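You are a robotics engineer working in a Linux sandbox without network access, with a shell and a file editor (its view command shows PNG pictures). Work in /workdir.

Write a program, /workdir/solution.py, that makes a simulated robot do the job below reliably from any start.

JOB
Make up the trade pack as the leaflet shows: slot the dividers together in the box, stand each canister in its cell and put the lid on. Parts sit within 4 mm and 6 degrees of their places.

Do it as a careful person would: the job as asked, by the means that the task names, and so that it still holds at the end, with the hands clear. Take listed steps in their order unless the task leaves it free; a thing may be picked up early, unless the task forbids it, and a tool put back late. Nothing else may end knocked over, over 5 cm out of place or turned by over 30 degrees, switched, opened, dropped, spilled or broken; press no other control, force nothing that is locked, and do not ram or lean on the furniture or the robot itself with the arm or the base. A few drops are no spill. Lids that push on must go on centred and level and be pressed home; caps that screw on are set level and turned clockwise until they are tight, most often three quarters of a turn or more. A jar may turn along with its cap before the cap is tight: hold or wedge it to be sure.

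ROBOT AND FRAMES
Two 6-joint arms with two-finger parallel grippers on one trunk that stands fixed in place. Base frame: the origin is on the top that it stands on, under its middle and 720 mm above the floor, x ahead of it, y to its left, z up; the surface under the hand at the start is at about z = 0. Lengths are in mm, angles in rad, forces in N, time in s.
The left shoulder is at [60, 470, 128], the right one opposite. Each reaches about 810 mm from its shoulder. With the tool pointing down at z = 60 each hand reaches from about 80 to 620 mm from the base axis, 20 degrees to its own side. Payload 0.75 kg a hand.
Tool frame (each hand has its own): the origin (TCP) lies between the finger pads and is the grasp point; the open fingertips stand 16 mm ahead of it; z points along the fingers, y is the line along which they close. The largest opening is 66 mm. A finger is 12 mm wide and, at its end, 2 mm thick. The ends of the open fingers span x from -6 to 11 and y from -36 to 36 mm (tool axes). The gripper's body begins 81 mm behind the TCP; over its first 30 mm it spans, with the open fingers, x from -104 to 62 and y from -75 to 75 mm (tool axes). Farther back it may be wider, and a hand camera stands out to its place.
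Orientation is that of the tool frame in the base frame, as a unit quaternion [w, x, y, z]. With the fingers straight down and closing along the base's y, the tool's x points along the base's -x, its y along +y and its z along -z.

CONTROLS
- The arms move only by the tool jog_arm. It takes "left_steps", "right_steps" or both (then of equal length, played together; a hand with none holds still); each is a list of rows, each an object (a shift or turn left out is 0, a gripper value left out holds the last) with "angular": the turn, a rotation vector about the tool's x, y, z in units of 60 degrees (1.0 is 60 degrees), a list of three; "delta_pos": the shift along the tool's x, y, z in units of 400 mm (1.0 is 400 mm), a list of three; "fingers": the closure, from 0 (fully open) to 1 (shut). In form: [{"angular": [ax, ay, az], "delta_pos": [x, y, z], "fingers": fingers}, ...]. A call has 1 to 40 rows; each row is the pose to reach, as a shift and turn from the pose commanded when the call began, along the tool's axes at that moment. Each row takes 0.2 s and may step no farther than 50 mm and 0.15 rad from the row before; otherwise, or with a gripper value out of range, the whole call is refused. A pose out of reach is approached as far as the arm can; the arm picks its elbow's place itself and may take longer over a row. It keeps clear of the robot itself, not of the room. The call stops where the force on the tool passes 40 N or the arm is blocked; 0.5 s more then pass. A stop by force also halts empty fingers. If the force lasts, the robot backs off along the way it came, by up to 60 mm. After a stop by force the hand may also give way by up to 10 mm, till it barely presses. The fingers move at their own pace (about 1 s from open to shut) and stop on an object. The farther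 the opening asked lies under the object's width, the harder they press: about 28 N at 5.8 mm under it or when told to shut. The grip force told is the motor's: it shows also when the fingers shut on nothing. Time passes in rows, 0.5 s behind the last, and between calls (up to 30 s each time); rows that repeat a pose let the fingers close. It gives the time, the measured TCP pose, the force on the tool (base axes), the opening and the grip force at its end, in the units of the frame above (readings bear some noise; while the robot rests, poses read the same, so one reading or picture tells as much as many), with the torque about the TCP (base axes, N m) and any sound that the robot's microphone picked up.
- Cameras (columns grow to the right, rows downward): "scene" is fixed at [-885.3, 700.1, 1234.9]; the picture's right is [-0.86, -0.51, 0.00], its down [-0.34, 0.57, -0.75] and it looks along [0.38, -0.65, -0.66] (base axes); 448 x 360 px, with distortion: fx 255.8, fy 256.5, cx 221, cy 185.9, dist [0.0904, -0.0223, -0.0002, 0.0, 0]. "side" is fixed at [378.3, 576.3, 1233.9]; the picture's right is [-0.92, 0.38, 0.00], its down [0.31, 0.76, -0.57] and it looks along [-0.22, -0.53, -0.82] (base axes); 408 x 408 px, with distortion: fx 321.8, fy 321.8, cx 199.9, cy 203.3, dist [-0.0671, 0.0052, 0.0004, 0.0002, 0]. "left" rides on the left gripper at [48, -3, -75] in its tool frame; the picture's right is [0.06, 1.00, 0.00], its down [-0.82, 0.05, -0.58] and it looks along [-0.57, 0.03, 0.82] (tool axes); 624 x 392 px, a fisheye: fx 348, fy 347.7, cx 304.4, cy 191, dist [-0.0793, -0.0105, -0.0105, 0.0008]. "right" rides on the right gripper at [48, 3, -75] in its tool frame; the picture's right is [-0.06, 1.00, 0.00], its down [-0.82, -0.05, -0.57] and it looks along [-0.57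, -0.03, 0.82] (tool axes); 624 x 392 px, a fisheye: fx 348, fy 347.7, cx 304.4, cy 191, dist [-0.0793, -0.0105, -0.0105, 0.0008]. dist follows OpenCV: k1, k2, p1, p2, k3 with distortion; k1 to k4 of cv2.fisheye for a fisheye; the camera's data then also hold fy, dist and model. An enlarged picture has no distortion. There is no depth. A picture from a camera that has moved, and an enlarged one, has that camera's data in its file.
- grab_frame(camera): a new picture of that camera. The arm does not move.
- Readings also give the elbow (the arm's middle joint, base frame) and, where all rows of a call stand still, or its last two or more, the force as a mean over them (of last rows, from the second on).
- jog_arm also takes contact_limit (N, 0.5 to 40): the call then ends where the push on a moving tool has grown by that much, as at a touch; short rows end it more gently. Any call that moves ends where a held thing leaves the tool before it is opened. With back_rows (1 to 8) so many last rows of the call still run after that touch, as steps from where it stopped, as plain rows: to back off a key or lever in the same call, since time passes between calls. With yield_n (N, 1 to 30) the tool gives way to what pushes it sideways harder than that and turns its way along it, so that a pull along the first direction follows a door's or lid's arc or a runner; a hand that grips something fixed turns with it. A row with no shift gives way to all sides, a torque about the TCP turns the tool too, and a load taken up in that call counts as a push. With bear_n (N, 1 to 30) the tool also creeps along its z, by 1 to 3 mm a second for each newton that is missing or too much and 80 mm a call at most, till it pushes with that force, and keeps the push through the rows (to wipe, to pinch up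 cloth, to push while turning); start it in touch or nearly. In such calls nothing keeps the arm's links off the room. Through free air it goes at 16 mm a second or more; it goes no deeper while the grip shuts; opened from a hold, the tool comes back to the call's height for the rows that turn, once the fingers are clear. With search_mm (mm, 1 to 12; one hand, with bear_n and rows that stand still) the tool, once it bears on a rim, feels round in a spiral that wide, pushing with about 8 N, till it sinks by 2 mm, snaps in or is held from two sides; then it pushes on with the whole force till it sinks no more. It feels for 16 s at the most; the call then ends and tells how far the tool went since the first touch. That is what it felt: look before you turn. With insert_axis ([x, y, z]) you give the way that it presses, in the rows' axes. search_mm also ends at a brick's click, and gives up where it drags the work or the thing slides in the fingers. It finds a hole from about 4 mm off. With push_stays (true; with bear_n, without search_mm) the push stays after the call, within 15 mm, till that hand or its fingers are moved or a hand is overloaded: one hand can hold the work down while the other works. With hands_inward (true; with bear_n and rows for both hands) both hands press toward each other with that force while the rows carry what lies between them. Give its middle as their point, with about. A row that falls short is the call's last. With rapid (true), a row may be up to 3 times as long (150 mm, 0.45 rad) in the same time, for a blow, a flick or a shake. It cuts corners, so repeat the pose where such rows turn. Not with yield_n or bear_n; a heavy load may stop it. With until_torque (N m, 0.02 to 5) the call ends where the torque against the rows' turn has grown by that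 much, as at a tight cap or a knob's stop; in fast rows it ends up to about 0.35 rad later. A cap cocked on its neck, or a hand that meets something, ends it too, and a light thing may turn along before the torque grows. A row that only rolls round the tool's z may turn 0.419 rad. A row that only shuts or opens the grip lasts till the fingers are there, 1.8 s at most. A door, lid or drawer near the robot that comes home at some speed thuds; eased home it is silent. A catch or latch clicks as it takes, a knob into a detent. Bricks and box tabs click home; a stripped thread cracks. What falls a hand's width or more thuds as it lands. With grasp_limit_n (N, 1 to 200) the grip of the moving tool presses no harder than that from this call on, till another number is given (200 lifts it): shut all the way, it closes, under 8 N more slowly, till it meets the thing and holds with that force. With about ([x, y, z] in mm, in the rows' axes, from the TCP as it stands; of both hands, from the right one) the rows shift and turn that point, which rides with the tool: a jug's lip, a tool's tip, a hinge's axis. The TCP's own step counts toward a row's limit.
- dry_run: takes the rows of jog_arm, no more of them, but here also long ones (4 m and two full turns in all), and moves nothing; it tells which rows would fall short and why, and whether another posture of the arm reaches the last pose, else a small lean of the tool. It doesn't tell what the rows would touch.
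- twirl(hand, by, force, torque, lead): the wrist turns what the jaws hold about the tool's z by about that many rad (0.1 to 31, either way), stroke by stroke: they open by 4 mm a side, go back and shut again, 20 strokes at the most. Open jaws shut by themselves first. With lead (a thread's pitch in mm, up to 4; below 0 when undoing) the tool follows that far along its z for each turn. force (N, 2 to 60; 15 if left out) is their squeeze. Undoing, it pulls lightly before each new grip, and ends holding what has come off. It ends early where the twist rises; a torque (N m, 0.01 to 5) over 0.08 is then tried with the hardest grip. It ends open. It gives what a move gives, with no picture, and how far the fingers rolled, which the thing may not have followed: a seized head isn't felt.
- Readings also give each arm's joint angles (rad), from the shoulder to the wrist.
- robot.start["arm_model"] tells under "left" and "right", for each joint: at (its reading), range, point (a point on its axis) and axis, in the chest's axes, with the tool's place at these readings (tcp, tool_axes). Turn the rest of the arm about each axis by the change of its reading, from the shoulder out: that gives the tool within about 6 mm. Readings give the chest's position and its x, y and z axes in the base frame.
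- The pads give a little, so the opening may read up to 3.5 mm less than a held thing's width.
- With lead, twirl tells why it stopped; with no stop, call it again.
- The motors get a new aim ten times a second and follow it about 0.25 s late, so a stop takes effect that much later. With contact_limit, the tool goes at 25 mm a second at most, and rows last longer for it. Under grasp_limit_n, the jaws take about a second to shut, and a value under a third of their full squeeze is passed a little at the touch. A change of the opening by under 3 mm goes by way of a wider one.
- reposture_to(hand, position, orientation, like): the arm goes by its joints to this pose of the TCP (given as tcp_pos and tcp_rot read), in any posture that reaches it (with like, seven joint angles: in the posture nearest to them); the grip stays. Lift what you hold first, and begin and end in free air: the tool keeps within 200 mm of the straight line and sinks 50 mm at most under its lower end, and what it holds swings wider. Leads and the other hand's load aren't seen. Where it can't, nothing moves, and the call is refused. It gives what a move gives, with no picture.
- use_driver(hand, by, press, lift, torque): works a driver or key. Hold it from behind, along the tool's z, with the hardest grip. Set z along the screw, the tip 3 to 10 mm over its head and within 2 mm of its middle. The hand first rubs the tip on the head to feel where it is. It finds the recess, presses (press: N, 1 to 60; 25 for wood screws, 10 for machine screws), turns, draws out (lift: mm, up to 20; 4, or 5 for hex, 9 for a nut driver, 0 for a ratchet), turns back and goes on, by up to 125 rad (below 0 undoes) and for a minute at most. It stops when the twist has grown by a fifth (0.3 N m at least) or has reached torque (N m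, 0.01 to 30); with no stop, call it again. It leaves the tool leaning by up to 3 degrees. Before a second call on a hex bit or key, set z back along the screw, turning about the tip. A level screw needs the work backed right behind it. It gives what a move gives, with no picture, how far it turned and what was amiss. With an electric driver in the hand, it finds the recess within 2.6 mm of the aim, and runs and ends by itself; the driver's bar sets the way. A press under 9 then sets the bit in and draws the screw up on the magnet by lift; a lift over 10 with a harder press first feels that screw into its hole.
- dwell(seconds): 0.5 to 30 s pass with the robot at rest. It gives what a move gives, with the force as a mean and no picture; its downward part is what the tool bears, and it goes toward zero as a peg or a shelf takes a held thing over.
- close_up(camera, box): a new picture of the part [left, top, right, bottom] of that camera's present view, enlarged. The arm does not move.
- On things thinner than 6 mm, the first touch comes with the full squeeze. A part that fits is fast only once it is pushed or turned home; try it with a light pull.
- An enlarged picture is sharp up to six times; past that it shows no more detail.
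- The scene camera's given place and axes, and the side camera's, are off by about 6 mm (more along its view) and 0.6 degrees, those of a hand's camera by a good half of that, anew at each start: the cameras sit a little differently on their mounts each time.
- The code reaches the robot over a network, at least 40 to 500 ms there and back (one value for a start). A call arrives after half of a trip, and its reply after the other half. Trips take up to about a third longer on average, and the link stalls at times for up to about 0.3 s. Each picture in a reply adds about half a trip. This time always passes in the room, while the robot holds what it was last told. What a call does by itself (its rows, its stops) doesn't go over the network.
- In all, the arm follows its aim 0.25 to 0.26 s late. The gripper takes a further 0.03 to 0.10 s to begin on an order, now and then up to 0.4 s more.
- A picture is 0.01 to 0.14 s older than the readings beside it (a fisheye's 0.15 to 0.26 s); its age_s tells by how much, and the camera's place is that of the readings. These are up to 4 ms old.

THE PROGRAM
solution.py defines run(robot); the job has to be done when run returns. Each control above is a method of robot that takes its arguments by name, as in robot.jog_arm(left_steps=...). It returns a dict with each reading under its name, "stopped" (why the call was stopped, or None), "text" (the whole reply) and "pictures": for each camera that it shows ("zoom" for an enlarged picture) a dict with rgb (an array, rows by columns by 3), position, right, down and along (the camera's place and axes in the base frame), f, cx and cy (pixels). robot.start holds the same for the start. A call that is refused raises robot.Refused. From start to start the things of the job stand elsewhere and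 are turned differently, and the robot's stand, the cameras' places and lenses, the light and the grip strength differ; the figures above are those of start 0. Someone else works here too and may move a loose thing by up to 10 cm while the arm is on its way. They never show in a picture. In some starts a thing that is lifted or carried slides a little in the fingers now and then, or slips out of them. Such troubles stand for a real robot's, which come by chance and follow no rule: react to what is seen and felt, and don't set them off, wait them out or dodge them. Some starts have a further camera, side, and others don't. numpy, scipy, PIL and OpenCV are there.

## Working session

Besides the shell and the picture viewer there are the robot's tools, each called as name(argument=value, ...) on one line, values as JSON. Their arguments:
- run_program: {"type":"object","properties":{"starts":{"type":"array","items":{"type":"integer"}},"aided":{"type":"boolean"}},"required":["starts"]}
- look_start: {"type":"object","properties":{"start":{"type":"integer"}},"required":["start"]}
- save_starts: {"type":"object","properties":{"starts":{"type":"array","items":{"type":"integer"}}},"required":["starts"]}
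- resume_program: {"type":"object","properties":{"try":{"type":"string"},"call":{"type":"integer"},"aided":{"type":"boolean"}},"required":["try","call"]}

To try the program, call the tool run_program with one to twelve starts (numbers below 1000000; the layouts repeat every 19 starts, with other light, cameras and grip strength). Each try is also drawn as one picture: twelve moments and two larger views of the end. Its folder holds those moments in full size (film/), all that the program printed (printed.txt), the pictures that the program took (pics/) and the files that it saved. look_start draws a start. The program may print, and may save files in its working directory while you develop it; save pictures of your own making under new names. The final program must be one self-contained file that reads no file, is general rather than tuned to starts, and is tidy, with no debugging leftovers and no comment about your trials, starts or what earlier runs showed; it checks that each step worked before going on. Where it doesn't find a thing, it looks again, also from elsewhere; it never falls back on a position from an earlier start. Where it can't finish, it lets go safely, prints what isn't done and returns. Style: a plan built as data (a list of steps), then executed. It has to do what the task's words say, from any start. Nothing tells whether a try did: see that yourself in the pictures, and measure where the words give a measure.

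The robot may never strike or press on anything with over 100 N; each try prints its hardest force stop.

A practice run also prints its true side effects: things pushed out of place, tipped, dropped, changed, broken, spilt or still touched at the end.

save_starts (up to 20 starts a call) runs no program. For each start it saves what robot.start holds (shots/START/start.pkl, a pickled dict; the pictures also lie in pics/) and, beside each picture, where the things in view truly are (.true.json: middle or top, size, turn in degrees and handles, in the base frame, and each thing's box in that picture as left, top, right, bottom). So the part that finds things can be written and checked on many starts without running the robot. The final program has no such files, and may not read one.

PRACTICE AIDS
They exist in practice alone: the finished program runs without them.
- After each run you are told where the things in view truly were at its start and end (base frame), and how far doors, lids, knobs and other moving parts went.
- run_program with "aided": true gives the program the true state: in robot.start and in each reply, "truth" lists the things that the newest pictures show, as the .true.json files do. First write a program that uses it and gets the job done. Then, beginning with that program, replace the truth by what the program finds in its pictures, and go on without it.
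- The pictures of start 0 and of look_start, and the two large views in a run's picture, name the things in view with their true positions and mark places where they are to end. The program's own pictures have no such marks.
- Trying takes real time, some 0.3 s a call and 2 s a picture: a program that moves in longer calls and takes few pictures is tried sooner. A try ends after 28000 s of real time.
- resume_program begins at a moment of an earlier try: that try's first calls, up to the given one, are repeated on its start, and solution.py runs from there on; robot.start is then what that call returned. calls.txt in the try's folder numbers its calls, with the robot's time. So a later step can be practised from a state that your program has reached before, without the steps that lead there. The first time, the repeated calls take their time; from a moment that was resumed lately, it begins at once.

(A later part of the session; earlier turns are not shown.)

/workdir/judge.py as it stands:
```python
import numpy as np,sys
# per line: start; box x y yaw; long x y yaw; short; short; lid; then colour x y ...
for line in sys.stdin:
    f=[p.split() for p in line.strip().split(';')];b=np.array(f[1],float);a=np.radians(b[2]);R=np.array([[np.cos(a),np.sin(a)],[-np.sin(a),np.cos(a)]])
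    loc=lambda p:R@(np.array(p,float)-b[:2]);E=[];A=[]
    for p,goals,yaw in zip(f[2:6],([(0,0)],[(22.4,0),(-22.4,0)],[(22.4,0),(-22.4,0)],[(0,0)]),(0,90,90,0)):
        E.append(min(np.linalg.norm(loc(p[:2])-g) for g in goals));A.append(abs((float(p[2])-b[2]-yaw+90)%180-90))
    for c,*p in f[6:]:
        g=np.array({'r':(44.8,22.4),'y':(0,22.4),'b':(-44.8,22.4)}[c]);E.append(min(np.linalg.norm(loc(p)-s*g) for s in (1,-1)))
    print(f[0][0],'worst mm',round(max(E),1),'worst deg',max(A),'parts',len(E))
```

View /workdir/v/check019.png

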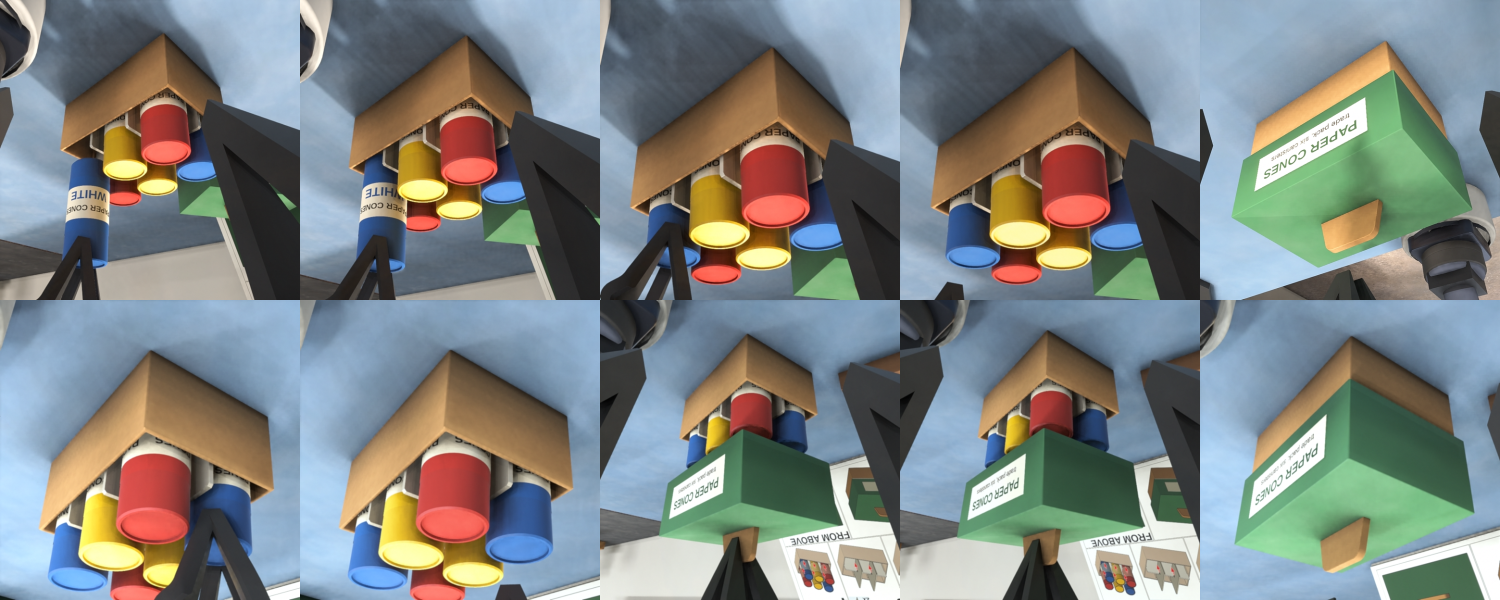

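run_program(starts=[422,423,424,425,426,427,428,5011,7031,9008,12345,54321])

```text
start 422: the program ran to its end; ended at 639 s after 332 calls; force stops 0; side effects: none; picture: runs/020_start422/film.png
truly, at the start (base frame, mm): trade box middle [282.0, 26.0, 29.0], turned -107.0 degrees; long divider middle [324.0, 217.0, 40.0], turned -111.0 degrees; short divider middle [282.0, 232.0, 40.0], turned -111.0 degrees; short divider middle [240.0, 248.0, 40.0], turned -111.0 degrees; red canister middle [152.0, -58.0, 47.0], turned -73.0 degrees; red canister middle [130.0, -355.0, 47.0], turned 175.0 degrees; yellow canister middle [158.0, 91.0, 47.0], turned -76.0 degrees; yellow canister middle [221.0, -247.0, 47.0], turned -142.0 degrees; blue canister middle [388.0, 53.0, 47.0], turned -81.0 degrees; blue canister middle [329.0, -125.0, 47.0], turned 23.0 degrees; trade box lid middle [381.0, -275.0, 42.0], turned 146.0 degrees; divider rack middle [282.0, 232.0, 12.0], turned -111.0 degrees; leaflet middle [537.0, 136.0, 133.0], turned -88.0 degrees
truly, at the end (base frame, mm): trade box middle [284.0, 24.0, 29.0], turned -107.0 degrees; long divider middle [284.0, 24.0, 38.0], turned -107.0 degrees; short divider middle [291.0, 45.0, 38.0], turned -17.0 degrees; short divider middle [278.0, 3.0, 38.0], turned -17.0 degrees; red canister middle [277.0, 74.0, 51.0], turned -60.0 degrees; red canister middle [292.0, -25.0, 51.0], turned 148.0 degrees; yellow canister middle [264.0, 32.0, 51.0], turned -63.0 degrees; yellow canister middle [307.0, 18.0, 51.0], turned -81.0 degrees; blue canister middle [251.0, -11.0, 51.0], turned -97.0 degrees; blue canister middle [320.0, 62.0, 51.0], turned -3.0 degrees; trade box lid middle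 [285.0, 24.0, 85.0], turned -107.0 degrees; divider rack middle [284.0, 231.0, 12.0], turned -111.0 degrees; leaflet middle [537.0, 136.0, 133.0], turned -88.0 degrees
The trade pack is made up.

start 423: the program ran to its end; ended at 649 s after 331 calls; force stops 0; side effects: none; picture: runs/020_start423/film.png
truly, at the start (base frame, mm): trade box middle [218.0, 18.0, 29.0], turned -77.0 degrees; long divider middle [420.0, 174.0, 40.0], turned -83.0 degrees; short divider middle [375.0, 168.0, 40.0], turned -83.0 degrees; short divider middle [331.0, 163.0, 40.0], turned -83.0 degrees; red canister middle [169.0, 143.0, 47.0], turned -64.0 degrees; red canister middle [350.0, -254.0, 47.0], turned -3.0 degrees; yellow canister middle [421.0, -107.0, 47.0], turned 81.0 degrees; yellow canister middle [314.0, -170.0, 47.0], turned 31.0 degrees; blue canister middle [236.0, -214.0, 47.0], turned 111.0 degrees; blue canister middle [122.0, -185.0, 47.0], turned 174.0 degrees; trade box lid middle [523.0, -212.0, 42.0], turned -96.0 degrees; divider rack middle [375.0, 168.0, 12.0], turned -83.0 degrees; leaflet middle [594.0, 160.0, 133.0], turned -90.0 degrees
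truly, at the end (base frame, mm): trade box middle [221.0, 17.0, 29.0], turned -76.0 degrees; long divider middle [221.0, 16.0, 38.0], turned -76.0 degrees; short divider middle [226.0, -6.0, 38.0], turned 14.0 degrees; short divider middle [216.0, 38.0, 38.0], turned 14.0 degrees; red canister middle [189.0, 55.0, 51.0], turned -20.0 degrees; yellow canister middle [241.0, 20.0, 51.0], turned 96.0 degrees; yellow canister middle [199.0, 10.0, 51.0], turned 43.0 degrees; blue canister middle [232.0, 66.0, 51.0], turned 111.0 degrees; blue canister middle [209.0, -31.0, 51.0], turned 158.0 degrees; trade box lid middle [222.0, 16.0, 85.0], turned -76.0 degrees; divider rack middle [375.0, 168.0, 12.0], turned -83.0 degrees
The trade pack is made up.

start 424: the program ran to its end; ended at 614 s after 330 calls; force stops 0; side effects: none; picture: runs/020_start424/film.png
truly, at the start (base frame, mm): trade box middle [268.0, 49.0, 29.0], turned 81.0 degrees; long divider middle [334.0, 265.0, 40.0], turned -92.0 degrees; short divider middle [289.0, 266.0, 40.0], turned -92.0 degrees; short divider middle [244.0, 267.0, 40.0], turned -92.0 degrees; red canister middle [209.0, -259.0, 47.0], turned 170.0 degrees; red canister middle [121.0, 6.0, 47.0], turned -104.0 degrees; yellow canister middle [123.0, 166.0, 47.0], turned -161.0 degrees; yellow canister middle [108.0, -66.0, 47.0], turned -93.0 degrees; blue canister middle [-2.0, -117.0, 47.0], turned 108.0 degrees; blue canister middle [247.0, -103.0, 47.0], turned 170.0 degrees; trade box lid middle [419.0, -114.0, 42.0], turned -170.0 degrees; leaflet middle [487.0, 210.0, 133.0], turned -91.0 degrees; divider rack middle [289.0, 266.0, 12.0], turned -92.0 degrees
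truly, at the end (base frame, mm): trade box middle [208.0, 16.0, 29.0], turned 101.0 degrees; long divider middle [208.0, 16.0, 38.0], turned -79.0 degrees; short divider middle [204.0, 38.0, 38.0], turned 11.0 degrees; short divider middle [213.0, -6.0, 38.0], turned 11.0 degrees; red canister middle [177.0, 55.0, 51.0], turned 168.0 degrees; red canister middle [241.0, -25.0, 51.0], turned 162.0 degrees; yellow canister middle [187.0, 11.0, 51.0], turned 152.0 degrees; yellow canister middle [231.0, 19.0, 51.0], turned -158.0 degrees; blue canister middle [195.0, -33.0, 51.0], turned 103.0 degrees; blue canister middle [221.0, 65.0, 51.0], turned 166.0 degrees; trade box lid middle [208.0, 16.0, 85.0], turned 102.0 degrees; divider rack middle [291.0, 266.0, 12.0], turned -92.0 degrees; leaflet middle [487.0, 210.0, 133.0], turned -91.0 degrees
The trade pack is made up.

start 425: the program ran to its end; ended at 615 s after 357 calls; force stops 0; side effects: none; picture: runs/020_start425/film.png
truly, at the start (base frame, mm): trade box middle [173.0, 36.0, 29.0], turned 89.0 degrees; long divider middle [227.0, 211.0, 40.0], turned -127.0 degrees; short divider middle [191.0, 238.0, 40.0], turned -127.0 degrees; short divider middle [155.0, 265.0, 40.0], turned -127.0 degrees; red canister middle [109.0, -147.0, 47.0], turned -158.0 degrees; red canister middle [151.0, -76.0, 47.0], turned -171.0 degrees; yellow canister middle [278.0, -322.0, 47.0], turned -25.0 degrees; yellow canister middle [98.0, -311.0, 47.0], turned -149.0 degrees; blue canister middle [480.0, -97.0, 47.0], turned 134.0 degrees; blue canister middle [190.0, -196.0, 47.0], turned -63.0 degrees; trade box lid middle [306.0, -182.0, 42.0], turned -77.0 degrees; leaflet middle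 [431.0, 195.0, 133.0], turned -93.0 degrees; divider rack middle [191.0, 238.0, 12.0], turned -127.0 degrees
truly, at the end (base frame, mm): trade box middle [176.0, 35.0, 29.0], turned 89.0 degrees; long divider middle [177.0, 34.0, 38.0], turned -90.0 degrees; short divider middle [177.0, 57.0, 38.0], turned -1.0 degrees; short divider middle [176.0, 12.0, 38.0], turned -1.0 degrees; red canister middle [200.0, -11.0, 51.0], turned 158.0 degrees; red canister middle [155.0, 80.0, 51.0], turned -142.0 degrees; yellow canister middle [199.0, 34.0, 51.0], turned -13.0 degrees; yellow canister middle [156.0, 34.0, 51.0], turned -179.0 degrees; blue canister middle [201.0, 80.0, 51.0], turned 91.0 degrees; blue canister middle [155.0, -9.0, 51.0], turned -82.0 degrees; trade box lid middle [177.0, 34.0, 85.0], turned -90.0 degrees; divider rack middle [194.0, 236.0, 12.0], turned -127.0 degrees; leaflet middle [431.0, 195.0, 133.0], turned -93.0 degrees
The trade pack is made up.

start 426: the program ran to its end; ended at 677 s after 372 calls; force stops 0; side effects: none; picture: runs/020_start426/film.png
truly, at the start (base frame, mm): trade box middle [251.0, 120.0, 29.0], turned 2.0 degrees; long divider middle [298.0, 310.0, 40.0], turned -96.0 degrees; short divider middle [253.0, 315.0, 40.0], turned -96.0 degrees; short divider middle [208.0, 319.0, 40.0], turned -96.0 degrees; red canister middle [264.0, -125.0, 47.0], turned 57.0 degrees; red canister middle [125.0, -9.0, 47.0], turned 55.0 degrees; yellow canister middle [380.0, -171.0, 47.0], turned -118.0 degrees; yellow canister middle [343.0, -76.0, 47.0], turned 102.0 degrees; blue canister middle [411.0, -243.0, 47.0], turned -142.0 degrees; blue canister middle [251.0, -3.0, 47.0],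 turned 63.0 degrees; trade box lid middle [90.0, -241.0, 42.0], turned -97.0 degrees; leaflet middle [531.0, 104.0, 133.0], turned -105.0 degrees; divider rack middle [253.0, 315.0, 12.0], turned -96.0 degrees
truly, at the end (base frame, mm): trade box middle [246.0, -6.0, 29.0], turned 22.0 degrees; long divider middle [246.0, -6.0, 38.0], turned 22.0 degrees; short divider middle [268.0, 2.0, 38.0], turned -68.0 degrees; short divider middle [226.0, -15.0, 38.0], turned -68.0 degrees; red canister middle [279.0, 32.0, 51.0], turned 68.0 degrees; red canister middle [213.0, -44.0, 51.0], turned 80.0 degrees; yellow canister middle [256.0, -27.0, 51.0], turned -123.0 degrees; yellow canister middle [238.0, 14.0, 51.0], turned 114.0 degrees; blue canister middle [297.0, -11.0, 51.0], turned -102.0 degrees; blue canister middle [196.0, -2.0, 51.0], turned 59.0 degrees; trade box lid middle [246.0, -6.0, 85.0], turned -158.0 degrees; divider rack middle [254.0, 315.0, 12.0], turned -96.0 degrees
Setback (put the lid on): it is not where it was.
The trade pack is made up.

start 427: the program ran to its end; ended at 645 s after 327 calls; force stops 0; side effects: none; picture: runs/020_start427/film.png
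truly, at the start (base frame, mm): trade box middle [277.0, 76.0, 29.0], turned -22.0 degrees; long divider middle [450.0, 244.0, 40.0], turned -120.0 degrees; short divider middle [411.0, 267.0, 40.0], turned -120.0 degrees; short divider middle [373.0, 290.0, 40.0], turned -120.0 degrees; red canister middle [337.0, -268.0, 47.0], turned 71.0 degrees; red canister middle [336.0, -359.0, 47.0], turned 0.0 degrees; yellow canister middle [114.0, -223.0, 47.0], turned 26.0 degrees; yellow canister middle [138.0, -84.0, 47.0], turned -3.0 degrees; blue canister middle [414.0, 98.0, 47.0], turned 100.0 degrees; blue canister middle [489.0, 39.0, 47.0], turned 147.0 degrees; trade box lid middle [514.0, -210.0, 42.0], turned 49.0 degrees; divider rack middle [411.0, 267.0, 12.0], turned -120.0 degrees; leaflet middle [631.0, 121.0, 133.0], turned -90.0 degrees
truly, at the end (base frame, mm): trade box middle [236.0, 4.0, 29.0], turned -22.0 degrees; long divider middle [236.0, 3.0, 38.0], turned 158.0 degrees; short divider middle [257.0, -5.0, 38.0], turned 68.0 degrees; short divider middle [215.0, 12.0, 38.0], turned 68.0 degrees; red canister middle [285.0, 9.0, 51.0], turned 63.0 degrees; red canister middle [185.0, -1.0, 51.0], turned 98.0 degrees; yellow canister middle [228.0, -17.0, 51.0], turned 53.0 degrees; yellow canister middle [245.0, 25.0, 51.0], turned 33.0 degrees; blue canister middle [203.0, 41.0, 51.0], turned 78.0 degrees; blue canister middle [269.0, -35.0, 51.0], turned 125.0 degrees; trade box lid middle [236.0, 4.0, 85.0], turned 158.0 degrees; divider rack middle [411.0, 268.0, 12.0], turned -121.0 degrees
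The trade pack is made up.

start 428: the program ran to its end; ended at 561 s after 328 calls; force stops 0; side effects: none; picture: runs/020_start428/film.png
truly, at the start (base frame, mm): trade box middle [292.0, -18.0, 29.0], turned 27.0 degrees; long divider middle [265.0, 178.0, 40.0], turned -102.0 degrees; short divider middle [221.0, 187.0, 40.0], turned -102.0 degrees; short divider middle [176.0, 196.0, 40.0], turned -102.0 degrees; red canister middle [225.0, -294.0, 47.0], turned 152.0 degrees; red canister middle [130.0, -275.0, 47.0], turned 108.0 degrees; yellow canister middle [152.0, -123.0, 47.0], turned -129.0 degrees; yellow canister middle [168.0, 47.0, 47.0], turned 104.0 degrees; blue canister middle [177.0, -392.0, 47.0], turned -140.0 degrees; blue canister middle [292.0, -179.0, 47.0], turned -30.0 degrees; trade box lid middle [434.0, -325.0, 42.0], turned -123.0 degrees; divider rack middle [221.0, 187.0, 12.0], turned -102.0 degrees; leaflet middle [494.0, 60.0, 133.0], turned -90.0 degrees
truly, at the end (base frame, mm): trade box middle [296.0, -19.0, 29.0], turned 28.0 degrees; long divider middle [296.0, -19.0, 38.0], turned -152.0 degrees; short divider middle [276.0, -29.0, 38.0], turned -62.0 degrees; short divider middle [316.0, -9.0, 38.0], turned -62.0 degrees; red canister middle [327.0, 22.0, 51.0], turned 105.0 degrees; yellow canister middle [287.0, 0.0, 51.0], turned -130.0 degrees; yellow canister middle [306.0, -39.0, 51.0], turned 101.0 degrees; blue canister middle [247.0, -20.0, 51.0], turned -100.0 degrees; blue canister middle [347.0, -18.0, 51.0], turned 86.0 degrees; trade box lid middle [296.0, -19.0, 85.0], turned -153.0 degrees; divider rack middle [222.0, 187.0, 12.0], turned -102.0 degrees
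The trade pack is made up.

start 5011: the program ran to its end; ended at 624 s after 366 calls; force stops 0; side effects: none; picture: runs/020_start5011/film.png
truly, at the start (base frame, mm): trade box middle [216.0, -124.0, 29.0], turned -86.0 degrees; long divider middle [397.0, 132.0, 40.0], turned -75.0 degrees; short divider middle [354.0, 121.0, 40.0], turned -75.0 degrees; short divider middle [310.0, 110.0, 40.0], turned -75.0 degrees; red canister middle [253.0, -390.0, 47.0], turned -86.0 degrees; red canister middle [522.0, -487.0, 47.0], turned 61.0 degrees; yellow canister middle [392.0, -49.0, 47.0], turned 112.0 degrees; yellow canister middle [269.0, -242.0, 47.0], turned -129.0 degrees; blue canister middle [224.0, 13.0, 47.0], turned 58.0 degrees; blue canister middle [400.0, -244.0, 47.0], turned -154.0 degrees; trade box lid middle [612.0, -305.0, 42.0], turned 107.0 degrees; divider rack middle [354.0, 121.0, 12.0], turned -75.0 degrees; leaflet middle [593.0, 91.0, 133.0], turned -78.0 degrees
truly, at the end (base frame, mm): trade box middle [173.0, -60.0, 29.0], turned -45.0 degrees; long divider middle [174.0, -60.0, 38.0], turned -44.0 degrees; short divider middle [190.0, -76.0, 38.0], turned -134.0 degrees; short divider middle [157.0, -45.0, 38.0], turned -135.0 degrees; red canister middle [126.0, -44.0, 51.0], turned -13.0 degrees; red canister middle [222.0, -75.0, 51.0], turned 148.0 degrees; yellow canister middle [191.0, -44.0, 51.0], turned 156.0 degrees; yellow canister middle [159.0, -76.0, 51.0], turned -86.0 degrees; blue canister middle [191.0, -106.0, 51.0], turned 84.0 degrees; blue canister middle [159.0, -13.0, 51.0], turned -94.0 degrees; trade box lid middle [174.0, -60.0, 85.0], turned -45.0 degrees; divider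 rack middle [354.0, 121.0, 12.0], turned -75.0 degrees
The trade pack is made up.

start 7031: the program ran to its end; ended at 658 s after 341 calls; force stops 0; side effects: none; picture: runs/020_start7031/film.png
truly, at the start (base frame, mm): trade box middle [436.0, -72.0, 29.0], turned 91.0 degrees; long divider middle [405.0, 186.0, 40.0], turned -94.0 degrees; short divider middle [360.0, 189.0, 40.0], turned -94.0 degrees; short divider middle [315.0, 192.0, 40.0], turned -94.0 degrees; red canister middle [213.0, -49.0, 47.0], turned 105.0 degrees; red canister middle [331.0, -282.0, 47.0], turned 104.0 degrees; yellow canister middle [278.0, -101.0, 47.0], turned -122.0 degrees; yellow canister middle [326.0, 16.0, 47.0], turned 19.0 degrees; blue canister middle [444.0, -411.0, 47.0], turned -27.0 degrees; blue canister middle [180.0, -358.0, 47.0], turned -128.0 degrees; trade box lid middle [592.0, -210.0, 42.0], turned 103.0 degrees; divider rack middle [360.0, 189.0, 12.0], turned -94.0 degrees; leaflet middle [623.0, 153.0, 133.0], turned -87.0 degrees
truly, at the end (base frame, mm): trade box middle [176.0, 40.0, 29.0], turned 52.0 degrees; long divider middle [176.0, 40.0, 38.0], turned -128.0 degrees; short divider middle [162.0, 22.0, 38.0], turned -38.0 degrees; short divider middle [190.0, 57.0, 38.0], turned -38.0 degrees; red canister middle [186.0, 89.0, 51.0], turned 102.0 degrees; red canister middle [166.0, -9.0, 51.0], turned 171.0 degrees; yellow canister middle [194.0, 26.0, 51.0], turned -85.0 degrees; yellow canister middle [159.0, 54.0, 51.0], turned -5.0 degrees; blue canister middle [223.0, 62.0, 51.0], turned 68.0 degrees; blue canister middle [132.0, 18.0, 51.0], turned -77.0 degrees; trade box lid middle [176.0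, 40.0, 85.0], turned 52.0 degrees; divider rack middle [361.0, 189.0, 12.0], turned -94.0 degrees
The trade pack is made up.

start 9008: the program ran to its end; ended at 600 s after 350 calls; force stops 0; side effects: none; picture: runs/020_start9008/film.png
truly, at the start (base frame, mm): trade box middle [249.0, -75.0, 29.0], turned -79.0 degrees; long divider middle [346.0, 132.0, 40.0], turned -101.0 degrees; short divider middle [302.0, 140.0, 40.0], turned -101.0 degrees; short divider middle [258.0, 148.0, 40.0], turned -101.0 degrees; red canister middle [67.0, -208.0, 47.0], turned -83.0 degrees; red canister middle [40.0, -306.0, 47.0], turned -110.0 degrees; yellow canister middle [355.0, -234.0, 47.0], turned 120.0 degrees; yellow canister middle [-28.0, -347.0, 47.0], turned -124.0 degrees; blue canister middle [176.0, -246.0, 47.0], turned 144.0 degrees; blue canister middle [518.0, -277.0, 47.0], turned 156.0 degrees; trade box lid middle [268.0, -452.0, 42.0], turned 96.0 degrees; divider rack middle [302.0, 140.0, 12.0], turned -101.0 degrees; leaflet middle [545.0, -8.0, 133.0], turned -90.0 degrees
truly, at the end (base frame, mm): trade box middle [176.0, -19.0, 29.0], turned -79.0 degrees; long divider middle [176.0, -19.0, 38.0], turned -79.0 degrees; short divider middle [180.0, -41.0, 38.0], turned 11.0 degrees; short divider middle [171.0, 2.0, 38.0], turned 11.0 degrees; red canister middle [144.0, 20.0, 51.0], turned -116.0 degrees; red canister middle [206.0, -58.0, 51.0], turned -145.0 degrees; yellow canister middle [154.0, -23.0, 51.0], turned 131.0 degrees; yellow canister middle [197.0, -14.0, 51.0], turned 172.0 degrees; blue canister middle [163.0, -68.0, 51.0], turned 139.0 degrees; blue canister middle [187.0, 30.0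, 51.0], turned 108.0 degrees; trade box lid middle [176.0, -19.0, 85.0], turned -79.0 degrees; divider rack middle [302.0, 140.0, 12.0], turned -101.0 degrees
The trade pack is made up.

start 12345: the program ran to its end; ended at 628 s after 359 calls; force stops 0; side effects: none; picture: runs/020_start12345/film.png
truly, at the start (base frame, mm): trade box middle [216.0, -124.0, 29.0], turned -86.0 degrees; long divider middle [397.0, 132.0, 40.0], turned -75.0 degrees; short divider middle [354.0, 121.0, 40.0], turned -75.0 degrees; short divider middle [310.0, 110.0, 40.0], turned -75.0 degrees; red canister middle [253.0, -390.0, 47.0], turned -86.0 degrees; red canister middle [522.0, -487.0, 47.0], turned 61.0 degrees; yellow canister middle [392.0, -49.0, 47.0], turned 112.0 degrees; yellow canister middle [269.0, -242.0, 47.0], turned -129.0 degrees; blue canister middle [224.0, 13.0, 47.0], turned 58.0 degrees; blue canister middle [400.0, -244.0, 47.0], turned -154.0 degrees; trade box lid middle [612.0, -305.0, 42.0], turned 107.0 degrees; divider rack middle [354.0, 121.0, 12.0], turned -75.0 degrees; leaflet middle [593.0, 91.0, 133.0], turned -78.0 degrees
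truly, at the end (base frame, mm): trade box middle [170.0, -59.0, 29.0], turned -46.0 degrees; long divider middle [171.0, -59.0, 38.0], turned -46.0 degrees; short divider middle [186.0, -75.0, 38.0], turned -136.0 degrees; short divider middle [155.0, -43.0, 38.0], turned -136.0 degrees; red canister middle [124.0, -41.0, 51.0], turned -13.0 degrees; red canister middle [218.0, -74.0, 51.0], turned 55.0 degrees; yellow canister middle [187.0, -44.0, 51.0], turned 155.0 degrees; yellow canister middle [155.0, -73.0, 51.0], turned -87.0 degrees; blue canister middle [186.0, -107.0, 51.0], turned 70.0 degrees; blue canister middle [156.0, -11.0, 51.0], turned -95.0 degrees; trade box lid middle [169.0, -59.0, 85.0], turned -46.0 degrees; divider rack middle [354.0, 121.0, 12.0], turned -76.0 degrees
The trade pack is made up.

start 54321: the program ran to its end; ended at 691 s after 324 calls; force stops 0; side effects: none; picture: runs/020_start54321/film.png
truly, at the start (base frame, mm): trade box middle [158.0, 101.0, 29.0], turned 93.0 degrees; long divider middle [457.0, 257.0, 40.0], turned -108.0 degrees; short divider middle [414.0, 271.0, 40.0], turned -108.0 degrees; short divider middle [371.0, 284.0, 40.0], turned -108.0 degrees; red canister middle [327.0, -140.0, 47.0], turned 7.0 degrees; red canister middle [388.0, -221.0, 47.0], turned -35.0 degrees; yellow canister middle [450.0, -240.0, 47.0], turned 0.0 degrees; yellow canister middle [112.0, -269.0, 47.0], turned 16.0 degrees; blue canister middle [554.0, -165.0, 47.0], turned -80.0 degrees; blue canister middle [246.0, -233.0, 47.0], turned 27.0 degrees; trade box lid middle [394.0, 23.0, 42.0], turned -144.0 degrees; divider rack middle [414.0, 271.0, 12.0], turned -108.0 degrees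; leaflet middle [614.0, 134.0, 133.0], turned -89.0 degrees
truly, at the end (base frame, mm): trade box middle [171.0, 15.0, 29.0], turned 93.0 degrees; long divider middle [171.0, 15.0, 38.0], turned -87.0 degrees; red canister middle [197.0, -29.0, 51.0], turned 6.0 degrees; red canister middle [146.0, 60.0, 51.0], turned -16.0 degrees; yellow canister middle [149.0, 15.0, 51.0], turned 122.0 degrees; yellow canister middle [193.0, 17.0, 51.0], turned -10.0 degrees; blue canister middle [153.0, -31.0, 51.0], turned -48.0 degrees; blue canister middle [192.0, 62.0, 51.0], turned 30.0 degrees; trade box lid middle [170.0, 14.0, 85.0], turned 93.0 degrees; divider rack middle [414.0, 271.0, 12.0], turned -108.0 degrees
The trade pack is made up.
```

```bash
cd /workdir; python3 judge.py <<'E'
422;284 24 -107;284 24 -107;291 45 -17;278 3 -17;285 24 -107;r 277 74;r 292 -25;y 264 32;y 307 18;b 251 -11;b 320 62
423;221 17 -76;221 16 -76;226 -6 14;216 38 14;222 16 -76;r 189 55;y 241 20;y 199 10;b 232 66;b 209 -31
424;208 16 101;208 16 -79;204 38 11;213 -6 11;208 16 102;r 177 55;r 241 -25;y 187 11;y 231 19;b 195 -33;b 221 65
425;176 35 89;177 34 -90;177 57 -1;176 12 -1;177 34 -90;r 200 -11;r 155 80;y 199 34;y 156 34;b 201 80;b 155 -9
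426;246 -6 22;246 -6 22;268 2 -68;226 -15 -68;246 -6 -158;r 279 32;r 213 -44;y 256 -27;y 238 14;b 297 -11;b 196 -2
427;236 4 -22;236 3 158;257 -5 68;215 12 68;236 4 158;r 285 9;r 185 -1;y 228 -17;y 245 25;b 203 41;b 269 -35
428;296 -19 28;296 -19 -152;276 -29 -62;316 -9 -62;296 -19 -153;r 327 22;y 287 0;y 306 -39;b 247 -20;b 347 -18
5011;173 -60 -45;174 -60 -44;190 -76 -134;157 -45 -135;174 -60 -45;r 126 -44;r 222 -75;y 191 -44;y 159 -76;b 191 -106;b 159 -13
7031;176 40 52;176 40 -128;162 22 -38;190 57 -38;176 40 52;r 186 89;r 166 -9;y 194 26;y 159 54;b 223 62;b 132 18
9008;176 -19 -79;176 -19 -79;180 -41 11;171 2 11;176 -19 -79;r 144 20;r 206 -58;y 154 -23;y 197 -14;b 163 -68;b 187 30
12345;170 -59 -46;171 -59 -46;186 -75 -136;155 -43 -136;169 -59 -46;r 124 -41;r 218 -74;y 187 -44;y 155 -73;b 186 -107;b 156 -11
E
python3 - <<'E'
import glob,cv2,numpy as np
a=np.radians(93);R=np.array([[np.cos(a),np.sin(a)],[-np.sin(a),np.cos(a)]])
print('54321',[(n,(R@(np.array(p)-(171,15))).round(1).tolist()) for n,p in [('long',(171,15)),('r',(197,-29)),('r',(146,60)),('y',(149,15)),('y',(193,17)),('b',(153,-31)),('b',(192,62)),('lid',(170,14))]])
rows=[]
rs=lambda f:cv2.resize(cv2.imread(f),(260,260),interpolation=cv2.INTER_AREA)
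for s,ks in ((423,(-9,-8,-7,-6,-1)),(428,(-9,-8,-7,-6,-1)),(54321,(15,17,19,-6,-1))):
    z=sorted(glob.glob(f'runs/020_start{s}/pics/*zoom*.png'));rows.append(np.hstack([rs(z[k]) for k in ks]))
z=sorted(glob.glob('runs/020_start426/pics/*right*.png'))
rows.append(np.hstack([cv2.resize(cv2.imread(z[k]),(260,163),interpolation=cv2.INTER_AREA) for k in (-12,-11,-10,-9,-8)]))
cv2.imwrite('v/check020.png',np.vstack(rows))
E
md5sum solution.py runs/020_start422/solution.py runs/019_start410/solution.py; grep -nE "open\(|pickle|imread|imwrite|truth|#dev|TODO" solution.py; grep -n "#" solution.py | grep -v -- "-----"; tail -32 solution.py
```

```text
422 worst mm 2.3 worst deg 0.0 parts 10
423 worst mm 3.0 worst deg 0.0 parts 9
424 worst mm 2.8 worst deg 1.0 parts 10
425 worst mm 2.8 worst deg 1.0 parts 10
426 worst mm 1.6 worst deg 0.0 parts 10
427 worst mm 1.5 worst deg 0.0 parts 10
428 worst mm 2.0 worst deg 1.0 parts 9
5011 worst mm 2.6 worst deg 1.0 parts 10
7031 worst mm 1.8 worst deg 0.0 parts 10
9008 worst mm 2.6 worst deg 0.0 parts 10
12345 worst mm 1.9 worst deg 0.0 parts 10
54321 [('long', [0.0, 0.0]), ('r', [-45.3, -23.7]), ('r', [46.2, 22.6]), ('y', [1.2, 22.0]), ('y', [0.8, -22.1]), ('b', [-45.0, 20.4]), ('b', [45.8, -23.4]), ('lid', [-0.9, 1.1])]
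9b3a0ed2c063a13004f7ae6e97288e69  solution.py
9b3a0ed2c063a13004f7ae6e97288e69  runs/020_start422/solution.py
9b3a0ed2c063a13004f7ae6e97288e69  runs/019_start410/solution.py
657:    SWELL = 0.6  # by about so many pixels, blur and glare may widen or narrow a whole outline
1084:# Poses of the left hand (x, y, z, heading, lean); the right hand's mirror them.
1090:CRUISE = 122.0  # at this height a hand and its load pass over all that stands on the table
1092:SQUEEZES = (0.0, 3.0, 6.0, 10.0)  # how much of its room a way may give up where there is no wider one
1144:    # Looking
1309:    # Moving
1380:# Where a part may be pinched, its width there, the opening to come with, and how far to lift it free.
1382:# The arm, the tool's pose in the part's frame, and the part's poses before and after.
1392:# Efforts: how far the fingers lean from the part's axis (degrees), and how far the arm may stretch (0 to 1).
1418:    # Choosing
1477:    # Single motions
1600:    # Setbacks
1656:    # Steps
1757:# Heights above its seat at which a part stops on the way down, each with how far it may be off there.
1768:# In the leaflet's order. Places are x, y, z and yaw (degrees) in the box's frame, with x along its length.


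def fitting(words, name, place, stages):
    return Step(words, Packer.fit_part, (name, place, stages))


# In the leaflet's order. Places are x, y, z and yaw (degrees) in the box's frame, with x along its length.
PLAN = [
    Step("look the table over", Packer.survey, ()),
    Step("bring the box within reach of both hands", Packer.bring_box, ()),
    fitting("put the long divider in the box", "long divider", (0, 0, FLOOR, 0), LONG_STAGES),
    fitting("slot in the first short divider", "short divider", (CELL, 0, FLOOR, 90), SHORT_STAGES),
    fitting("slot in the second short divider", "short divider", (-CELL, 0, FLOOR, 90), SHORT_STAGES),
    fitting("pack the first yellow canister", "yellow canister", (0, CELL, FLOOR, 45), CANISTER_STAGES),
    fitting("pack the second yellow canister", "yellow canister", (0, -CELL, FLOOR, 45), CANISTER_STAGES),
    fitting("pack the first red canister", "red canister", (2 * CELL, CELL, FLOOR, 45), CANISTER_STAGES),
    fitting("pack the second red canister", "red canister", (-2 * CELL, -CELL, FLOOR, 45), CANISTER_STAGES),
    fitting("pack the first blue canister", "blue canister", (-2 * CELL, CELL, FLOOR, 45), CANISTER_STAGES),
    fitting("pack the second blue canister", "blue canister", (2 * CELL, -CELL, FLOOR, 45), CANISTER_STAGES),
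    fitting("put the lid on", "lid", (0, 0, LID_SEAT, 0), LID_STAGES),
    Step("take the hands clear", Packer.stand_clear, ()),
]


def run(robot):
    packer = Packer(robot)
    undone = list(PLAN)
    while undone and packer.carry_out(undone[0]):
        undone.pop(0)
    if len(undone) > 1 and packer.carry_out(undone[-1]):
        undone.pop()
    print(f"Not done: {'; '.join(step.words for step in undone)}." if undone else "The trade pack is made up.")
```

View /workdir/v/check020.png

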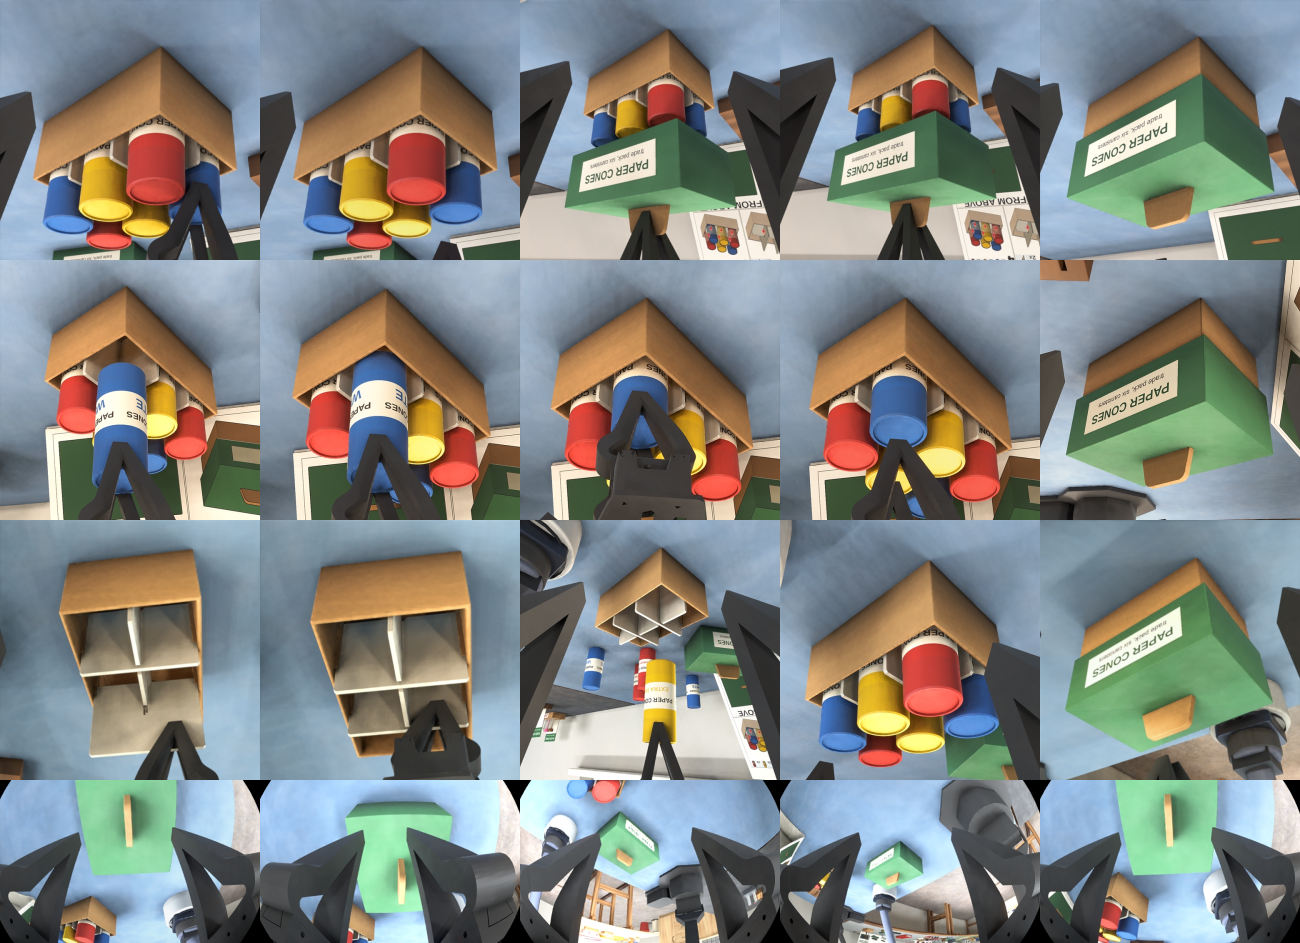

